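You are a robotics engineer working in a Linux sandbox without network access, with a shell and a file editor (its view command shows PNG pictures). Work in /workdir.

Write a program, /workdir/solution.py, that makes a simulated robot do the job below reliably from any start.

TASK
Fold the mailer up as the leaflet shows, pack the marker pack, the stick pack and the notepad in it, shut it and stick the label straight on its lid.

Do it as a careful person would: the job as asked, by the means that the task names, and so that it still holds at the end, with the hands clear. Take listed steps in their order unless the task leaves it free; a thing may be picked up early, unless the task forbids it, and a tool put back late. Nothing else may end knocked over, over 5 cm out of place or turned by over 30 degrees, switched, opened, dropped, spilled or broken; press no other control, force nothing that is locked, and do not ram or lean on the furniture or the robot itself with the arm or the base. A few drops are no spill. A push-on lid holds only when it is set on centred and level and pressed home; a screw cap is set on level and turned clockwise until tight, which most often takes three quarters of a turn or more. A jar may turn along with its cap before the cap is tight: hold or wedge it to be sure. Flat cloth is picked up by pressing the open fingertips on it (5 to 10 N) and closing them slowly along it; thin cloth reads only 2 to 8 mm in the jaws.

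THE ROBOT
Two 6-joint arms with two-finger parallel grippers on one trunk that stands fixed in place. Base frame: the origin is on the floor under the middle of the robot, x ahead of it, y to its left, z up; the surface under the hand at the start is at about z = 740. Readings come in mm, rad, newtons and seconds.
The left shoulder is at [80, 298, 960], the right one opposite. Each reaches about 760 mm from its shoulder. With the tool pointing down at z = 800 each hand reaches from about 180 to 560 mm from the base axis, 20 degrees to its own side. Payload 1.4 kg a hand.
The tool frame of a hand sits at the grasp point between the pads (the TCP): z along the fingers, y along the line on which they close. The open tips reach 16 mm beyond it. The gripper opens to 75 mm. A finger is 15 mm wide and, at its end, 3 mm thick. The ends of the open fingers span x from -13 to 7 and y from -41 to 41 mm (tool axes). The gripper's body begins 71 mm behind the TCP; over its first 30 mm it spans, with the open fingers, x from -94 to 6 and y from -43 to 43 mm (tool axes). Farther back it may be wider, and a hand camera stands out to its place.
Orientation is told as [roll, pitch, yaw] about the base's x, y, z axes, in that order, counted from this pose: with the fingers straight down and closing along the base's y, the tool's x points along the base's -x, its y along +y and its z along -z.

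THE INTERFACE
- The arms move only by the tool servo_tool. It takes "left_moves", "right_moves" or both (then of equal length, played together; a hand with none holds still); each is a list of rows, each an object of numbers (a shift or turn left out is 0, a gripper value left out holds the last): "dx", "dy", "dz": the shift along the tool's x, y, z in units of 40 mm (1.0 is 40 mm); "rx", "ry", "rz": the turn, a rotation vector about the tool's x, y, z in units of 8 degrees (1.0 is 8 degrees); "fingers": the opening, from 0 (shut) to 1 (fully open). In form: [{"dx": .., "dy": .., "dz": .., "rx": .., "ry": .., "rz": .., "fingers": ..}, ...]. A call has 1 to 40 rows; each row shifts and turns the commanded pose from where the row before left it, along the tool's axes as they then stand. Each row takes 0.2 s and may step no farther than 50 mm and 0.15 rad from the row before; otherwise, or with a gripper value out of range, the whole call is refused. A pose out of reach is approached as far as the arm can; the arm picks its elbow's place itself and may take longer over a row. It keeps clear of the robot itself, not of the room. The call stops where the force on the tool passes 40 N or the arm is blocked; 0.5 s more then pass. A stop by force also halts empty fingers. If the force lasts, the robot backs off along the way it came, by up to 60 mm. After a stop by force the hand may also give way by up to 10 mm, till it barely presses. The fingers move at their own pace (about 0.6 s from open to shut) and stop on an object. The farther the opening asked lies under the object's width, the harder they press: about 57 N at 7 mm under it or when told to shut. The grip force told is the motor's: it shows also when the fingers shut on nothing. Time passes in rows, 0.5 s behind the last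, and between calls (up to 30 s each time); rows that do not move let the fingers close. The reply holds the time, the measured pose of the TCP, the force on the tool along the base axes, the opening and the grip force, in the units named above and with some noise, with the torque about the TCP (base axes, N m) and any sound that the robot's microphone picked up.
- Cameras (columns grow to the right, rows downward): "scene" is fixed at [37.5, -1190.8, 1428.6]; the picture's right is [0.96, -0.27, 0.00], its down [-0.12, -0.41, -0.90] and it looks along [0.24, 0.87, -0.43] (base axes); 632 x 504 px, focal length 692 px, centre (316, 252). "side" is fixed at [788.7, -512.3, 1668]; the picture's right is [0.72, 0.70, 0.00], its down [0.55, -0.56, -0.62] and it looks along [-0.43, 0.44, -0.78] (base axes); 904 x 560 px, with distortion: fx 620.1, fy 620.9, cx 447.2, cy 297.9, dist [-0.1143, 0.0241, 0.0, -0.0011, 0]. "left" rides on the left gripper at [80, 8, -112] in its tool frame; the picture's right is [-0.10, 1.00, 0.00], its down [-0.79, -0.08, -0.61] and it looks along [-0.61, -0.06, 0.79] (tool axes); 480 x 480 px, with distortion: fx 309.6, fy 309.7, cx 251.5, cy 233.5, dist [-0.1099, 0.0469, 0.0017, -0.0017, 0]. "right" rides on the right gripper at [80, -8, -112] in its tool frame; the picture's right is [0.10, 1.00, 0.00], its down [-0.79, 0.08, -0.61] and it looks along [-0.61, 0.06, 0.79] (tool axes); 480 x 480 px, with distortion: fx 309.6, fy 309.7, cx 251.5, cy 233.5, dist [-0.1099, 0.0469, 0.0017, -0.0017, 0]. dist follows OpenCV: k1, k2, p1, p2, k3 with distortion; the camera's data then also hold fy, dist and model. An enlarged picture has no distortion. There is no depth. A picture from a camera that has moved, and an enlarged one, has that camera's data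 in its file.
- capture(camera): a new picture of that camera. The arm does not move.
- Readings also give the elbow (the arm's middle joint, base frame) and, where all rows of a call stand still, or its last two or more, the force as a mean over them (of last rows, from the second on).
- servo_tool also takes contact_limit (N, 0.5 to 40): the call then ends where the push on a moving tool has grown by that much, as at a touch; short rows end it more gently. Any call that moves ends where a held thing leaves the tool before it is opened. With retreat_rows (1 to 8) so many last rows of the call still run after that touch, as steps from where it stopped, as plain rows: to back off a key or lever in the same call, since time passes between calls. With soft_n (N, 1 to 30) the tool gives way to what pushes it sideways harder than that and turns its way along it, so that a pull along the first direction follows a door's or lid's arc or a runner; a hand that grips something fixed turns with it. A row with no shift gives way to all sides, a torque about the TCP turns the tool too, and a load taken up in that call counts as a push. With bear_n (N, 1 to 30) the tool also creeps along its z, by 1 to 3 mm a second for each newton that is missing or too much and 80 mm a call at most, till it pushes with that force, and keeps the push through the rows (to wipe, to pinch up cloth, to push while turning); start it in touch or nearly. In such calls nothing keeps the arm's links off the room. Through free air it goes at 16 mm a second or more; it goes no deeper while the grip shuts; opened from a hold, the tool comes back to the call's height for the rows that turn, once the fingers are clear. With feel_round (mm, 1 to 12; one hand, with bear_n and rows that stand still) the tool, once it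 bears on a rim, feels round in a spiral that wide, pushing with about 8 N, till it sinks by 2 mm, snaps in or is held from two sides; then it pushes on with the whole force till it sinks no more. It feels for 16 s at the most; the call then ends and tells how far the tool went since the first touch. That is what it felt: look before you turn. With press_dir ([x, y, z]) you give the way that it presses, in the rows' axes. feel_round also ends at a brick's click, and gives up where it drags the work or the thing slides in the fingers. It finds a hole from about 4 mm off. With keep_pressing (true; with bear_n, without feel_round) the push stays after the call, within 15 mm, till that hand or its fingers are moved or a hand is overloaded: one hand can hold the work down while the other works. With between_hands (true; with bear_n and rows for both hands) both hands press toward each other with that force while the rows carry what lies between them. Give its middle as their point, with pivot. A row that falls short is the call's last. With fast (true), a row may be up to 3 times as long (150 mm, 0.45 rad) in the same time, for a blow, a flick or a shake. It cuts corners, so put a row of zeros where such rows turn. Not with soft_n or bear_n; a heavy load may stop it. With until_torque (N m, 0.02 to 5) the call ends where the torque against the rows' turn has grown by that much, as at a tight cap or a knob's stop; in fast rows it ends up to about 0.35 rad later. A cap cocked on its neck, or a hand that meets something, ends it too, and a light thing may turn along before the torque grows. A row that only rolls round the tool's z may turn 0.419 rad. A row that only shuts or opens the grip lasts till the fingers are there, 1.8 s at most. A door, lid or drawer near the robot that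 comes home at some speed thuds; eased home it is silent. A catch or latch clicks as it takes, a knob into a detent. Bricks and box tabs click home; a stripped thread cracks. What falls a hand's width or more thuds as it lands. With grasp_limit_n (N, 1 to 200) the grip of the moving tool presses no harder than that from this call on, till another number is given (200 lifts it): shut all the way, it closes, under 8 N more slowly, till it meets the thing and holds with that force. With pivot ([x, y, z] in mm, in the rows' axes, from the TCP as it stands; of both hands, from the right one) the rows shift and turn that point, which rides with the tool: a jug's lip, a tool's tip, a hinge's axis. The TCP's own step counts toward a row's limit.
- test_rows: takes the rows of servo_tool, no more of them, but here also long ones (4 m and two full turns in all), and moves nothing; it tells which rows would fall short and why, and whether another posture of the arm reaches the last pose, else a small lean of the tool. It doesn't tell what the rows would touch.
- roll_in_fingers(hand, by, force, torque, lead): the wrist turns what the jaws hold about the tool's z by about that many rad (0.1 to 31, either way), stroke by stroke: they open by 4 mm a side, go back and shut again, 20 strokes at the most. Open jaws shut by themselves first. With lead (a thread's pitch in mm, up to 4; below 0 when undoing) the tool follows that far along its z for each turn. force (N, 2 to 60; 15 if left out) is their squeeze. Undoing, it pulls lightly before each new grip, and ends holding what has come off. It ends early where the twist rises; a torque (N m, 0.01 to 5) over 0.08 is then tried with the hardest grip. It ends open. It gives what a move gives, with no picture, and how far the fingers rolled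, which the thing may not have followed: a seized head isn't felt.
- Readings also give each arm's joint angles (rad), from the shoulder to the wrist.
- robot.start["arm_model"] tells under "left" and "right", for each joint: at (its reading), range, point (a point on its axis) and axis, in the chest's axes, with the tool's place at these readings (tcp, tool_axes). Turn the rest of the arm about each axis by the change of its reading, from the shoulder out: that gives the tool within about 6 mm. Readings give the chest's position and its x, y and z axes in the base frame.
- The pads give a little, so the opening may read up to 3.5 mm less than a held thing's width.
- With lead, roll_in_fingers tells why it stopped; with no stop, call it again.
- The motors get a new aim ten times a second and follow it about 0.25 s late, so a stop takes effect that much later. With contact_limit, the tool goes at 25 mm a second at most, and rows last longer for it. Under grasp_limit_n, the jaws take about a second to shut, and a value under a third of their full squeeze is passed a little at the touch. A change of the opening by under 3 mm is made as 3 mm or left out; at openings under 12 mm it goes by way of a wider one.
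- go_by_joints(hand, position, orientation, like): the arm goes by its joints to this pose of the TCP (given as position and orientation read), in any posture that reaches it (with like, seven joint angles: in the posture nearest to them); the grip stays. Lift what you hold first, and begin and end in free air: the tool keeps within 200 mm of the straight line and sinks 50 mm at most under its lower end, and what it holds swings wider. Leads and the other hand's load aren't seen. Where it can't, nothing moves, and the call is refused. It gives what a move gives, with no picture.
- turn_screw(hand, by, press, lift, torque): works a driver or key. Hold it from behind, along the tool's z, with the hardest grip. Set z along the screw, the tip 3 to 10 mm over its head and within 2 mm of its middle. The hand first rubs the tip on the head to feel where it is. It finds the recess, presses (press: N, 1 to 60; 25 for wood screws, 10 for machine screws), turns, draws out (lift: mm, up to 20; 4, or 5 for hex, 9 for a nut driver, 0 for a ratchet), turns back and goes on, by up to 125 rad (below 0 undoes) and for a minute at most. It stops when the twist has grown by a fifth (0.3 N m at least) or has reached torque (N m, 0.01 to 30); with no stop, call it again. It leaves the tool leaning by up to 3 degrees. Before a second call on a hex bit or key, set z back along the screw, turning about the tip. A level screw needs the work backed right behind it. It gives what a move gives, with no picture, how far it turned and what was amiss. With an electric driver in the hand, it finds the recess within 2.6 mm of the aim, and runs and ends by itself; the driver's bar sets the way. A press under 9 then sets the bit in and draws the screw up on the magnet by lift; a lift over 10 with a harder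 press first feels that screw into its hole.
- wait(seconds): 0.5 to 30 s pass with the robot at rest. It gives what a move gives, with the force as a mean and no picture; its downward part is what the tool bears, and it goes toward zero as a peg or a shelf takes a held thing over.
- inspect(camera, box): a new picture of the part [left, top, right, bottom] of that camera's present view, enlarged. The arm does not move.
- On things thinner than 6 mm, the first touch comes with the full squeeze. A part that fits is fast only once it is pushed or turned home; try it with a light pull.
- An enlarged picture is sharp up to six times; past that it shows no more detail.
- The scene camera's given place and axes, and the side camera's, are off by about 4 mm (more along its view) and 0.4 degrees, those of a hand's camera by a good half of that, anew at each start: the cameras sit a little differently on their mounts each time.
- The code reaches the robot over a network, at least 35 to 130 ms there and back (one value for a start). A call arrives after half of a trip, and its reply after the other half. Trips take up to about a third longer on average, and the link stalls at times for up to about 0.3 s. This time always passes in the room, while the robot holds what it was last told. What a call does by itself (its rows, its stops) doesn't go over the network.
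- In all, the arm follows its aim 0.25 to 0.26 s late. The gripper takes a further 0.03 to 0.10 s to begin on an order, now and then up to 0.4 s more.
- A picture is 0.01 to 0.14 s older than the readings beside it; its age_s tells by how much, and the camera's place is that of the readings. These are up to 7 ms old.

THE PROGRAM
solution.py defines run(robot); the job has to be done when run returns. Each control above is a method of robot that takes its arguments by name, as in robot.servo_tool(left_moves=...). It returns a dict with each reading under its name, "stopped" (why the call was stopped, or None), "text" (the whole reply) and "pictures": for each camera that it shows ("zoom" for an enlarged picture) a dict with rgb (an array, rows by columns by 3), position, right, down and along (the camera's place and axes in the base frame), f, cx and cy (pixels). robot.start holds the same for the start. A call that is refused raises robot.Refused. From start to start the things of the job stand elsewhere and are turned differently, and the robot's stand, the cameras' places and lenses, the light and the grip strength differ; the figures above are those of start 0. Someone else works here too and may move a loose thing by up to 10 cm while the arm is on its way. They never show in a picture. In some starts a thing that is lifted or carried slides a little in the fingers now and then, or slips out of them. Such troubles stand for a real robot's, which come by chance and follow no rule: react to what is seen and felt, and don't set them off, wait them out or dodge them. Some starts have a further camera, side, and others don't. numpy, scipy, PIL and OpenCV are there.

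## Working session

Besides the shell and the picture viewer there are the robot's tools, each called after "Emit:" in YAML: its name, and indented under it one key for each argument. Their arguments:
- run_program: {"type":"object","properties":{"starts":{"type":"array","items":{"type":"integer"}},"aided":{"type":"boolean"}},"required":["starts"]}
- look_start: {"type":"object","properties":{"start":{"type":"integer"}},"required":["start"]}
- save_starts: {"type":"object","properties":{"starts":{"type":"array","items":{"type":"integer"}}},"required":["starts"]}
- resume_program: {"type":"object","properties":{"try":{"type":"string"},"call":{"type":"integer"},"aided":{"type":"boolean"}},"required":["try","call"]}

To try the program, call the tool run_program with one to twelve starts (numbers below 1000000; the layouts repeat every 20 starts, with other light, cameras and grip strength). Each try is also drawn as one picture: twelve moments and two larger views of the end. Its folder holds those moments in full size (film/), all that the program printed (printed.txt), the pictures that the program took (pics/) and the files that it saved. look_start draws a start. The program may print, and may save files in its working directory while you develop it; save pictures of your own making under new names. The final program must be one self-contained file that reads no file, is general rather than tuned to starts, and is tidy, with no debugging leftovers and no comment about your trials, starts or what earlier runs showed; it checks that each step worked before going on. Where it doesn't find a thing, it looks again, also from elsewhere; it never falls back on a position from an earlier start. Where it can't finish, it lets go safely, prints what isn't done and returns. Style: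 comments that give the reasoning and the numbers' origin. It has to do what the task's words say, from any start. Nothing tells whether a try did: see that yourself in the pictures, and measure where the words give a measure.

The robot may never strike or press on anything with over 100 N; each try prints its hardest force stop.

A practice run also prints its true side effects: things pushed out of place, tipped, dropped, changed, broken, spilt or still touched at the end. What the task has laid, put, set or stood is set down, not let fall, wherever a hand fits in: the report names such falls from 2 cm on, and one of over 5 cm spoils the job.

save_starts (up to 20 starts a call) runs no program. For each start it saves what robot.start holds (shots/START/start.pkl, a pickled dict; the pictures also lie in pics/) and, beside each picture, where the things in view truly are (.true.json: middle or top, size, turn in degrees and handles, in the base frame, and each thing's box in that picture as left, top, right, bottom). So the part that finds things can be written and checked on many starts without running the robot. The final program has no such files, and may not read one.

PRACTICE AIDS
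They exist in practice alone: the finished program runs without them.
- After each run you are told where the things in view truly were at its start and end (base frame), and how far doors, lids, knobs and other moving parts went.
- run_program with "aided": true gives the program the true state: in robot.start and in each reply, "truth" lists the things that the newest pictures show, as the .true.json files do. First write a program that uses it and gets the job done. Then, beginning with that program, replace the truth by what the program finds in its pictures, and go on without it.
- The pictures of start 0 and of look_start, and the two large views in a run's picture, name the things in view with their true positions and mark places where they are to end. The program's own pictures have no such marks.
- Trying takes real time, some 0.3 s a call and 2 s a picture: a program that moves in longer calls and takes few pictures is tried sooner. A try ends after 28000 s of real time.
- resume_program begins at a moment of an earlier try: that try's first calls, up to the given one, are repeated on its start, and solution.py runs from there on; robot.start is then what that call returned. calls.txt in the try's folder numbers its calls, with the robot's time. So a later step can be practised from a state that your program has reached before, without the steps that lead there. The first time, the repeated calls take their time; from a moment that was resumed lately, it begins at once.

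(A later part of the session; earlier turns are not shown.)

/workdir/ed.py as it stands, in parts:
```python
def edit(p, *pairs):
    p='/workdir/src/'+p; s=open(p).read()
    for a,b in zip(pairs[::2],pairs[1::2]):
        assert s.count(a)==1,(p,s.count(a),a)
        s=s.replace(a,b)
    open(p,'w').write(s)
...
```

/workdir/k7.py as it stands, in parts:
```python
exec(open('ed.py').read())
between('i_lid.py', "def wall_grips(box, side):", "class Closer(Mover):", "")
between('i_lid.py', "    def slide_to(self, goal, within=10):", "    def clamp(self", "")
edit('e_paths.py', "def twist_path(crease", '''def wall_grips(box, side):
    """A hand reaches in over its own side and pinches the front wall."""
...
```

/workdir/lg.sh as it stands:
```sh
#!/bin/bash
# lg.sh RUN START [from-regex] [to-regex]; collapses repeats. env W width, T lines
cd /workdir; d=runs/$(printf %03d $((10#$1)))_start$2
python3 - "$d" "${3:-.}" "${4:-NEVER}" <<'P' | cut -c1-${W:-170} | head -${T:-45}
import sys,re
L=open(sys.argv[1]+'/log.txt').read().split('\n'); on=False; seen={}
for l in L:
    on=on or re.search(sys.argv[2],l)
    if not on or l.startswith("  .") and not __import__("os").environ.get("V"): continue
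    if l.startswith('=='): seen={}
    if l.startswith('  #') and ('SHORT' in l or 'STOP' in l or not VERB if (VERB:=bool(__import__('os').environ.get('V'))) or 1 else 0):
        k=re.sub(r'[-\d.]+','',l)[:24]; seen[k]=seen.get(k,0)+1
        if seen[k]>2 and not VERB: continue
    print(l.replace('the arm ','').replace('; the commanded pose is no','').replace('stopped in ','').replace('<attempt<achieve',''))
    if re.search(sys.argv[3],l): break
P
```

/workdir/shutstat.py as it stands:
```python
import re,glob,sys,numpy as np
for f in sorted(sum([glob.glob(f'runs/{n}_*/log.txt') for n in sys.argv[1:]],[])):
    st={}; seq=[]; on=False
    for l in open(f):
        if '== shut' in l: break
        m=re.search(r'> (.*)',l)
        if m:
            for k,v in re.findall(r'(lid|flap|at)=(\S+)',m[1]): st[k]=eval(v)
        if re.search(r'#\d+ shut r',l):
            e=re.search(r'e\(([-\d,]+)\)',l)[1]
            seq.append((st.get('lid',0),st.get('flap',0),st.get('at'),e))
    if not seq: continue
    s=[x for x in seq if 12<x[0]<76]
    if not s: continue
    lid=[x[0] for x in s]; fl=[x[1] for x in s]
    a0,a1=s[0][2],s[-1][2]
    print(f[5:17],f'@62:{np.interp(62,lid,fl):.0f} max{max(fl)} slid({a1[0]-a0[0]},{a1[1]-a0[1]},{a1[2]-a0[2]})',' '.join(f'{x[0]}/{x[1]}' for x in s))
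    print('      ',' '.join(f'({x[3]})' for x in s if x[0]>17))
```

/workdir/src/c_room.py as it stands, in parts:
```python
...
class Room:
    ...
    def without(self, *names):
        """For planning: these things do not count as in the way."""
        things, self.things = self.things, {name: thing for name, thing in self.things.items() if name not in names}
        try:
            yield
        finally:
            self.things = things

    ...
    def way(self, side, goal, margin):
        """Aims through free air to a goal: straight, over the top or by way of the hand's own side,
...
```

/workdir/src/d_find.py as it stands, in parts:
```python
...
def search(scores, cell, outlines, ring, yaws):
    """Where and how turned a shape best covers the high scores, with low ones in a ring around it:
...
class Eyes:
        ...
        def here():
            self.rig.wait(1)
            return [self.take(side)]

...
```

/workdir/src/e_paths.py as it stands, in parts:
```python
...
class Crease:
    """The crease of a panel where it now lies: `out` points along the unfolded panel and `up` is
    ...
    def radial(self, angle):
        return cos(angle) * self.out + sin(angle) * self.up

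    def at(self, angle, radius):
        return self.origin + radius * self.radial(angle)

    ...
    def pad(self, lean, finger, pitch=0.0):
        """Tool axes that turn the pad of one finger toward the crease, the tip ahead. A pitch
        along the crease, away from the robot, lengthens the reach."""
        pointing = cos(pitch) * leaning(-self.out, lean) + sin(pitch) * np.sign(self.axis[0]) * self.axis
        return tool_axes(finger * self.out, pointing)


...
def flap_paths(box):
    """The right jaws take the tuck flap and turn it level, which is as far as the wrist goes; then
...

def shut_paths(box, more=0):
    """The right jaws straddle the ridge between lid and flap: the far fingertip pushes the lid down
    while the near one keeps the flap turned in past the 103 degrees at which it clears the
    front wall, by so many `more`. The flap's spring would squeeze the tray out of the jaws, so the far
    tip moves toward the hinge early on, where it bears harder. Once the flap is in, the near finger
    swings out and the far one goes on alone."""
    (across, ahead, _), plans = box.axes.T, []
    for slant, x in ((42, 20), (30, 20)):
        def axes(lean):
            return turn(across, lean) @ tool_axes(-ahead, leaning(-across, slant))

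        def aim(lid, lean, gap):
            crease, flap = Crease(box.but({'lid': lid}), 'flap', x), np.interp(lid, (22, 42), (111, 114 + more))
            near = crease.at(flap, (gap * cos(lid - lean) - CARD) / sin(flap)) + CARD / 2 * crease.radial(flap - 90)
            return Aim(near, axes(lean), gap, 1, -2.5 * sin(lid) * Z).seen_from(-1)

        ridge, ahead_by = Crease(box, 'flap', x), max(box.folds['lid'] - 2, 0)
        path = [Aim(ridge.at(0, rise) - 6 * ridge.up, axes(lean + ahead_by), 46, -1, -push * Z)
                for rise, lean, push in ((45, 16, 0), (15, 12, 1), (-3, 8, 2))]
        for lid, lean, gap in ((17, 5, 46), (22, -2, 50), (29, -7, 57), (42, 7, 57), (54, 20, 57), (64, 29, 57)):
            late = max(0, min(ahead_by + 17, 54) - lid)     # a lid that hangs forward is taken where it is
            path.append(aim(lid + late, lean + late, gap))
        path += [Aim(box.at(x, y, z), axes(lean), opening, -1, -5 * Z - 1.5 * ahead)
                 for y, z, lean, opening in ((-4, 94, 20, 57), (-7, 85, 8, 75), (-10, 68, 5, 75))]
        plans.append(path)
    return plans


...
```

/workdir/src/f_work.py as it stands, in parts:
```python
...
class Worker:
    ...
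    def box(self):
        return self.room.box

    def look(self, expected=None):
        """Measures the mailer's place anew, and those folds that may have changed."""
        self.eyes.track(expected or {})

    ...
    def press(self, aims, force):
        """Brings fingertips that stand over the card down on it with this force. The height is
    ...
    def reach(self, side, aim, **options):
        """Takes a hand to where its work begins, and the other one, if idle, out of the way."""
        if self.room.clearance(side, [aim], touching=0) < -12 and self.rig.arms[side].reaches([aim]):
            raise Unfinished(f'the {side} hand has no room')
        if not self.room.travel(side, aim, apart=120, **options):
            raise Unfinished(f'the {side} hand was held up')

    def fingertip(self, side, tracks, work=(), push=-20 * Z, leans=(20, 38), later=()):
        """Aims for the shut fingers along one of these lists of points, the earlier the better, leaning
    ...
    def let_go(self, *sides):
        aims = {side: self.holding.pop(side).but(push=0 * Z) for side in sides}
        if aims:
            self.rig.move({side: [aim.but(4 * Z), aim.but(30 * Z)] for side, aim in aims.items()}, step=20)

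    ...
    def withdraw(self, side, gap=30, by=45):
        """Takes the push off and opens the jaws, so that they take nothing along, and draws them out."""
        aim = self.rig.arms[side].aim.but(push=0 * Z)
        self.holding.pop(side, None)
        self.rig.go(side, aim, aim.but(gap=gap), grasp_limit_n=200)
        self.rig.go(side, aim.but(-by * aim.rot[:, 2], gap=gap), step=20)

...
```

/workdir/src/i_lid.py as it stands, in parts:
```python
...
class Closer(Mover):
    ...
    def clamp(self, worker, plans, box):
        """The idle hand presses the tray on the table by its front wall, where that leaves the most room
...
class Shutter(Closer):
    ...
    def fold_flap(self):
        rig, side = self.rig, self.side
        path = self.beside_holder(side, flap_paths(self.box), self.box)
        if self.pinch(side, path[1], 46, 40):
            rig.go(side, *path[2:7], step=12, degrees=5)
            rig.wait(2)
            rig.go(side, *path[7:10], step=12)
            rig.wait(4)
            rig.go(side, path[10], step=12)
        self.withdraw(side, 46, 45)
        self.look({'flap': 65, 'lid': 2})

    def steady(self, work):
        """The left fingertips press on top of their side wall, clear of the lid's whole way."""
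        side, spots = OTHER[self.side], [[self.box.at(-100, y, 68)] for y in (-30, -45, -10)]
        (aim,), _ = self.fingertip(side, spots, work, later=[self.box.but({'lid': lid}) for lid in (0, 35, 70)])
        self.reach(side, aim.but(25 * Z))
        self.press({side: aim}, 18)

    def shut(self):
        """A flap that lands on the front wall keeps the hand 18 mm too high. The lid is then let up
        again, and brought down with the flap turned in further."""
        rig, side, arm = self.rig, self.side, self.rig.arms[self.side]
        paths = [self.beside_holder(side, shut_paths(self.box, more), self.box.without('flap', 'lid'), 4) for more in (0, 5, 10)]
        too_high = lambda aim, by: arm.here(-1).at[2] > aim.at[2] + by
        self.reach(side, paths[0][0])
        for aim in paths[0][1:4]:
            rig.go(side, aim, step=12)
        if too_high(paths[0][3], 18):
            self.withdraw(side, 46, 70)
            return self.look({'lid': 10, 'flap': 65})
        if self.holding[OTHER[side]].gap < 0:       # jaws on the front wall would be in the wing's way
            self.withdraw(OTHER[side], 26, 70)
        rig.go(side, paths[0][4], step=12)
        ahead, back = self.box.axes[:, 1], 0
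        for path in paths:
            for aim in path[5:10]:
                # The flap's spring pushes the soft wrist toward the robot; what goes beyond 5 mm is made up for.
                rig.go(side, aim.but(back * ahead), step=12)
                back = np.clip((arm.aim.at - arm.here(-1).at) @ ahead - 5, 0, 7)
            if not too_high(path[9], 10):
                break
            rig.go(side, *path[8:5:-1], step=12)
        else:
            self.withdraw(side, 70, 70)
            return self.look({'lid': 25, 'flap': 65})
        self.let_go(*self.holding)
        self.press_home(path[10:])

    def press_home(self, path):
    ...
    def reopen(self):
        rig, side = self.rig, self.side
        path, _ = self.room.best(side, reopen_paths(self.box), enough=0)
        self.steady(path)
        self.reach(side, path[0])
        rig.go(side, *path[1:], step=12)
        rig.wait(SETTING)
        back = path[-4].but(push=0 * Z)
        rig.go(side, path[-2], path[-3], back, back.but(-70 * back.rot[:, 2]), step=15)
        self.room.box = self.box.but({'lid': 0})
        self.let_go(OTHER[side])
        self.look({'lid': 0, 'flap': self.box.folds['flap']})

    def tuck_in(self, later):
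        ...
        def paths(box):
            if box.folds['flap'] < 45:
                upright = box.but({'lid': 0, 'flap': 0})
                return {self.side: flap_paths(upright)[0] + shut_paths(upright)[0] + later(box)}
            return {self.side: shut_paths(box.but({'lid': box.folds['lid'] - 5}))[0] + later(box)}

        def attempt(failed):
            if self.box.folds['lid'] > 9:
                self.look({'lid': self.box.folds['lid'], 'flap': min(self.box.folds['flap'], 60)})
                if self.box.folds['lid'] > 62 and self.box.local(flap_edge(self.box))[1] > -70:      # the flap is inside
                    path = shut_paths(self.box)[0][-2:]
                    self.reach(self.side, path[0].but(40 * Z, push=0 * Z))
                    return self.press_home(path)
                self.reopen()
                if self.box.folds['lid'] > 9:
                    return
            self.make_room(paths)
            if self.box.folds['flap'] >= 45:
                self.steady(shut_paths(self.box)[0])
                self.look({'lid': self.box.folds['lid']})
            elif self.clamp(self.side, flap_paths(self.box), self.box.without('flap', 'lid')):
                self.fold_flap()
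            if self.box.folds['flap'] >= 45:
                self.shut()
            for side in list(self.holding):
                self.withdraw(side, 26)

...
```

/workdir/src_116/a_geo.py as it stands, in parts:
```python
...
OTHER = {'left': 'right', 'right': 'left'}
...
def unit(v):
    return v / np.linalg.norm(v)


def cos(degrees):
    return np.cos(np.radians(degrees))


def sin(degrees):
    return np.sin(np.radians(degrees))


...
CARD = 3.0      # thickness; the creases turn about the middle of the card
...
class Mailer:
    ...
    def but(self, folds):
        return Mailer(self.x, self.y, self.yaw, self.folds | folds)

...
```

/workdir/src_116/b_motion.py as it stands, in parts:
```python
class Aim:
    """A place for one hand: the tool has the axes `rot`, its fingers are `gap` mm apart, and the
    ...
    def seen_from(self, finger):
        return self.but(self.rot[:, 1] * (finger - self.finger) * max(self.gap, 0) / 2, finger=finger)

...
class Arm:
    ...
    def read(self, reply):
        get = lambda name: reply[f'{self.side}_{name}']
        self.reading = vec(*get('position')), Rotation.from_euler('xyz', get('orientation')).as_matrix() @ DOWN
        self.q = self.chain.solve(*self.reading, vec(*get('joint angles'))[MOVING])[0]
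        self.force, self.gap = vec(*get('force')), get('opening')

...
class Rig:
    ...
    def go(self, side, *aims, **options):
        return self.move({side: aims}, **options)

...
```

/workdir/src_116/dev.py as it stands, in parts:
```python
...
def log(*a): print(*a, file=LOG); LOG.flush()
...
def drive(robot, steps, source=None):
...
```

```bash
cd /workdir && cp -r src src_119 && python3 - <<'P'
exec(open('ed.py').read())
edit('e_paths.py', '''        def aim(lid, lean, gap):
            crease, flap = Crease(box.but({'lid': lid}), 'flap', x), np.interp(lid, (22, 42), (111, 114 + more))
            near = crease.at(flap, (gap * cos(lid - lean) - CARD) / sin(flap)) + CARD / 2 * crease.radial(flap - 90)
            return Aim(near, axes(lean), gap, 1, -2.5 * sin(lid) * Z).seen_from(-1)

        ridge, ahead_by = Crease(box, 'flap', x), max(box.folds['lid'] - 2, 0)
        path = [Aim(ridge.at(0, rise) - 6 * ridge.up, axes(lean + ahead_by), 46, -1, -push * Z)
                for rise, lean, push in ((45, 16, 0), (15, 12, 1), (-3, 8, 2))]
        for lid, lean, gap in ((17, 5, 46), (22, -2, 50), (29, -7, 57), (42, 7, 57), (54, 20, 57), (64, 29, 57)):
            late = max(0, min(ahead_by + 17, 54) - lid)     # a lid that hangs forward is taken where it is
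            path.append(aim(lid + late, lean + late, gap))
        path += [Aim(box.at(x, y, z), axes(lean), opening, -1, -5 * Z - 1.5 * ahead)
                 for y, z, lean, opening in ((-4, 94, 20, 57), (-7, 85, 8, 75), (-10, 68, 5, 75))]
''', '''        def aim(lid, lean):
            crease, flap = Crease(box.but({'lid': lid}), 'flap', x), np.interp(lid, (17, 42), (111, 114 + more))
            near = crease.at(flap, (gap * cos(lid - lean) - CARD) / sin(flap)) + CARD / 2 * crease.radial(flap - 90)
            return Aim(near, axes(lean), gap, 1, -2.5 * sin(lid) * Z).seen_from(-1)

        ridge, ahead_by = Crease(box, 'flap', x), max(box.folds['lid'] - 2, 0)
        path = [Aim(ridge.at(box.folds['flap'] - 25, 40), axes(16 + ahead_by), gap, 1).seen_from(-1)]
        path += [Aim(ridge.at(0, rise) - 6 * ridge.up, axes(lean + ahead_by), gap, -1, -push * Z)
                 for rise, lean, push in ((15, 12, 1), (-3, 8, 2))]
        for lid, lean in ((17, 3), (26, 5), (35, 9), (45, 15), (55, 22), (66, 30)):
            late = max(0, min(ahead_by + 17, 55) - lid)     # a lid that hangs forward is taken where it is
            path.append(aim(lid + late, lean + late))
        path += [Aim(box.at(x, y, z), axes(lean), opening, -1, -5 * Z - 1.5 * ahead)
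                 for y, z, lean, opening in ((-10, 94, 20, 57), (-9, 85, 8, 75), (-10, 68, 5, 75))]
''')
edit('e_paths.py', 'def shut_paths(box, more=0):', 'def shut_paths(box, more=0, gap=44):')
edit('i_lid.py', '''        if self.holding[OTHER[side]].gap < 0:       # jaws on the front wall would be in the wing's way
            self.withdraw(OTHER[side], 26, 70)
        rig.go(side, paths[0][4], step=12)
        ahead, back = self.box.axes[:, 1], 0
        for path in paths:
            for aim in path[5:10]:
                # The flap's spring pushes the soft wrist toward the robot; what goes beyond 5 mm is made up for.
                rig.go(side, aim.but(back * ahead), step=12)
                back = np.clip((arm.aim.at - arm.here(-1).at) @ ahead - 5, 0, 7)
''', '''        rig.go(side, paths[0][4], step=12)
        for path in paths:
            for aim in path[5:10]:
                rig.go(side, aim, step=12)
''')
edit('i_lid.py', '''        self.withdraw(side, 46, 45)
        self.look({'flap': 65, 'lid': 2})
''', '''        self.withdraw(side, 46, 45)
        self.withdraw(OTHER[side], 26)
        self.look({'flap': 65, 'lid': 2})
''')
edit('i_lid.py', '''            if self.box.folds['flap'] >= 45:
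                self.steady(shut_paths(self.box)[0])
                self.look({'lid': self.box.folds['lid']})
            elif self.clamp(self.side, flap_paths(self.box), self.box.without('flap', 'lid')):
                self.fold_flap()
            if self.box.folds['flap'] >= 45:
                self.shut()
''', '''            if self.box.folds['flap'] < 45 and self.clamp(self.side, flap_paths(self.box), self.box.without('flap', 'lid')):
                self.fold_flap()
            if self.box.folds['flap'] >= 45:
                self.steady(shut_paths(self.box)[0])
                self.look({'lid': self.box.folds['lid']})
                self.shut()
''')
P
cat > exp.py <<'P'
def run(robot):
    import glob
    for d in sorted(glob.glob('/workdir/runs/119_start*')):
        m = re.search(r'== w\+ done, call \d+.* clock (\d+)', open(d + '/log.txt').read())
        if m and abs(int(m[1]) - robot.start['clock']) < 1.1: return drive(robot, ['shut'], d.split('/')[-1] + '/cp_w+')
P
./mkx.sh; grep -h "== w+ done" runs/119_start{142,174,158,162,151}/log.txt
```

```text
built
== w+ done, call 762, 1881s real, cpu 124, clock 1371
== w+ done, call 720, 1859s real, cpu 116, clock 1326
== w+ done, call 795, 1863s real, cpu 118, clock 1408
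== w+ done, call 724, 1858s real, cpu 119, clock 1348
== w+ done, call 776, 1963s real, cpu 138, clock 1438
```

Emit:
resume_program:
  try: "119_start142"
  call: 762
  aided: true

```text
start 142: the program ran to its end; ended at 1544 s after 87 calls; force stops 0; side effects: none; picture: runs/120_start142/film.png
truly, at the start (base frame, mm): mailer middle [383.0, 50.0, 741.0], turned -91.0 degrees; marker pack middle [549.0, 373.0, 750.0], turned 176.0 degrees; mailer inside top [387.0, 50.0, 743.0], turned -91.0 degrees; stick pack middle [503.0, 534.0, 750.0], turned -147.0 degrees; notepad middle [352.0, 505.0, 749.0], turned 48.0 degrees; label middle [478.0, -359.0, 815.0], turned -59.0 degrees; mailer left inner wall middle [386.0, 257.0, 741.0], turned to 0.0 degrees (shut 90.0, open 0.0); mailer left wall top middle [385.0, 221.0, 741.0], turned to 0.0 degrees (shut 90.0, open 0.0); label feeder middle [513.0, -338.0, 777.0], turned -59.0 degrees; mailer left front ear middle [290.0, 180.0, 741.0], turned to -0.0 degrees (shut 90.0, open 0.0); mailer left outer wall middle [385.0, 186.0, 741.0], turned to 0.0 degrees (shut 90.0, open 0.0); mailer right inner wall middle [380.0, -158.0, 741.0], turned to 0.0 degrees (shut 90.0, open 0.0); mailer left back ear middle [480.0, 177.0, 741.0], turned to 0.0 degrees (shut 90.0, open 0.0); mailer right wall top middle [380.0, -122.0, 741.0], turned to 0.0 degrees (shut 90.0, open 0.0); mailer right front ear middle [286.0, -78.0, 741.0], turned to -0.0 degrees (shut 90.0, open 0.0); mailer right outer wall middle [381.0, -86.0, 741.0], turned to 0.0 degrees (shut 90.0, open 0.0)
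truly, at the end (base frame, mm): mailer middle [444.0, -26.0, 741.0], turned -82.0 degrees; marker pack middle [480.0, -22.0, 753.0], turned 97.0 degrees; mailer inside top [448.0, -26.0, 743.0], turned -82.0 degrees; stick pack middle [427.0, -33.0, 753.0], turned 96.0 degrees; notepad middle [446.0, -27.0, 773.0], turned -83.0 degrees; label middle [478.0, -359.0, 815.0], turned -59.0 degrees; mailer left wall top middle [430.0, 73.0, 807.0], turned to 87.7 degrees (shut 90.0, open 0.0); mailer left back ear middle [464.0, 78.0, 772.0], turned to 89.6 degrees (shut 90.0, open 0.0); mailer left outer wall middle [429.0, 76.0, 774.0], turned to 89.6 degrees (shut 90.0, open 0.0); mailer left lid wing middle [432.0, 63.0, 780.0], turned to 94.1 degrees (shut 90.0, open 0.0); mailer left inner wall middle [430.0, 69.0, 775.0], turned to 91.6 degrees (shut 90.0, open 0.0); mailer left front ear middle [394.0, 67.0, 773.0], turned to 89.6 degrees (shut 90.0, open 0.0); mailer right wall top middle [459.0, -126.0, 806.0], turned to 93.4 degrees (shut 90.0, open 0.0); mailer right front ear middle [423.0, -131.0, 773.0], turned to 89.6 degrees (shut 90.0, open 0.0); mailer right lid wing middle [458.0, -116.0, 780.0], turned to 94.3 degrees (shut 90.0, open 0.0); mailer lid middle [445.0, -26.0, 804.0], turned to 91.4 degrees (shut 90.0, open 0.0)
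truly, parts that move: mailer left inner wall turns from 90 (shut) to 0 (open) degrees: 0 at the start, 0 to 131.7 on the way, 91.6 at the end; mailer left wall top turns from 90 (shut) to 0 (open) degrees: 0 at the start, -0.3 to 89 on the way, 87.7 at the end; mailer left front ear turns from 90 (shut) to 0 (open) degrees: -0 at the start, -46.7 to 157.6 on the way, 89.6 at the end; mailer left outer wall turns from 90 (shut) to 0 (open) degrees: 0 at the start, 0 to 90.5 on the way, 89.6 at the end; mailer right inner wall turns from 90 (shut) to 0 (open) degrees: 0 at the start, 0 to 129.5 on the way, 86 at the end; mailer left back ear turns from 90 (shut) to 0 (open) degrees: 0 at the start, 0 to 156.8 on the way, 89.6 at the end; mailer right wall top turns from 90 (shut) to 0 (open) degrees: 0 at the start, 0 to 94 on the way, 93.4 at the end; mailer right front ear turns from 90 (shut) to 0 (open) degrees: -0 at the start, -46.7 to 159 on the way, 89.6 at the end
```

Emit:
resume_program:
  try: "119_start174"
  call: 720
  aided: true

```text
start 174: the program ran to its end; ended at 1461 s after 70 calls; force stops 0; side effects: none; picture: runs/121_start174/film.png
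truly, at the start (base frame, mm): mailer middle [448.0, 75.0, 741.0], turned -79.0 degrees; marker pack middle [699.0, 331.0, 750.0], turned -55.0 degrees; mailer inside top [451.0, 76.0, 743.0], turned -79.0 degrees; stick pack middle [575.0, 340.0, 750.0], turned -163.0 degrees; notepad middle [391.0, 382.0, 749.0], turned -98.0 degrees; label middle [639.0, -242.0, 815.0], turned -122.0 degrees; mailer front wall middle [353.0, 57.0, 741.0], turned to 0.0 degrees (shut 90.0, open 0.0); mailer right front ear middle [379.0, -69.0, 741.0], turned to -0.0 degrees (shut 90.0, open 0.0); mailer left front ear middle [329.0, 183.0, 741.0], turned to -0.0 degrees (shut 90.0, open 0.0); mailer left inner wall middle [408.0, 278.0, 741.0], turned to 0.0 degrees (shut 90.0, open 0.0); mailer left wall top middle [414.0, 244.0, 741.0], turned to 0.0 degrees (shut 90.0, open 0.0); mailer right outer wall middle [474.0, -58.0, 741.0], turned to 0.0 degrees (shut 90.0, open 0.0); mailer left outer wall middle [421.0, 209.0, 741.0], turned to 0.0 degrees (shut 90.0, open 0.0); mailer right wall top middle [481.0, -93.0, 741.0], turned to 0.0 degrees (shut 90.0, open 0.0); mailer right inner wall middle [488.0, -128.0, 741.0], turned to 0.0 degrees (shut 90.0, open 0.0); mailer left back ear middle [516.0, 220.0, 741.0], turned to 0.0 degrees (shut 90.0, open 0.0)
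truly, at the end (base frame, mm): mailer middle [435.0, 39.0, 741.0], turned -84.0 degrees; marker pack middle [468.0, 43.0, 753.0], turned -84.0 degrees; mailer inside top [439.0, 39.0, 743.0], turned -84.0 degrees; stick pack middle [418.0, 23.0, 753.0], turned 96.0 degrees; notepad middle [433.0, 41.0, 773.0], turned 97.0 degrees; label middle [639.0, -242.0, 815.0], turned -122.0 degrees; mailer left wall top middle [424.0, 138.0, 806.0], turned to 93.1 degrees (shut 90.0, open 0.0); mailer left outer wall middle [423.0, 142.0, 774.0], turned to 89.6 degrees (shut 90.0, open 0.0); mailer left lid wing middle [426.0, 128.0, 780.0], turned to 95.0 degrees (shut 90.0, open 0.0); mailer left back ear middle [458.0, 142.0, 772.0], turned to 89.6 degrees (shut 90.0, open 0.0); mailer left inner wall middle [424.0, 134.0, 774.0], turned to 86.3 degrees (shut 90.0, open 0.0); mailer right wall top middle [446.0, -61.0, 806.0], turned to 93.1 degrees (shut 90.0, open 0.0); mailer left front ear middle [388.0, 134.0, 773.0], turned to 89.6 degrees (shut 90.0, open 0.0); mailer right front ear middle [411.0, -65.0, 773.0], turned to 89.6 degrees (shut 90.0, open 0.0); mailer right lid wing middle [445.0, -50.0, 780.0], turned to 95.4 degrees (shut 90.0, open 0.0); mailer lid middle [436.0, 39.0, 804.0], turned to 91.5 degrees (shut 90.0, open 0.0)
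truly, parts that move: mailer front wall turns from 90 (shut) to 0 (open) degrees: 0 at the start, -0.1 to 148.2 on the way, 89.4 at the end; mailer right front ear turns from 90 (shut) to 0 (open) degrees: -0 at the start, -33 to 156.1 on the way, 89.6 at the end; mailer left front ear turns from 90 (shut) to 0 (open) degrees: -0 at the start, -33 to 157.9 on the way, 89.6 at the end; mailer left inner wall turns from 90 (shut) to 0 (open) degrees: 0 at the start, 0 to 130.7 on the way, 86.3 at the end; mailer left wall top turns from 90 (shut) to 0 (open) degrees: 0 at the start, -0.1 to 94 on the way, 93.1 at the end; mailer right outer wall turns from 90 (shut) to 0 (open) degrees: 0 at the start, 0 to 90.5 on the way, 89.6 at the end; mailer left outer wall turns from 90 (shut) to 0 (open) degrees: 0 at the start, 0 to 90.5 on the way, 89.6 at the end; mailer right wall top turns from 90 (shut) to 0 (open) degrees: 0 at the start, -0.5 to 94 on the way, 93.1 at the end
```

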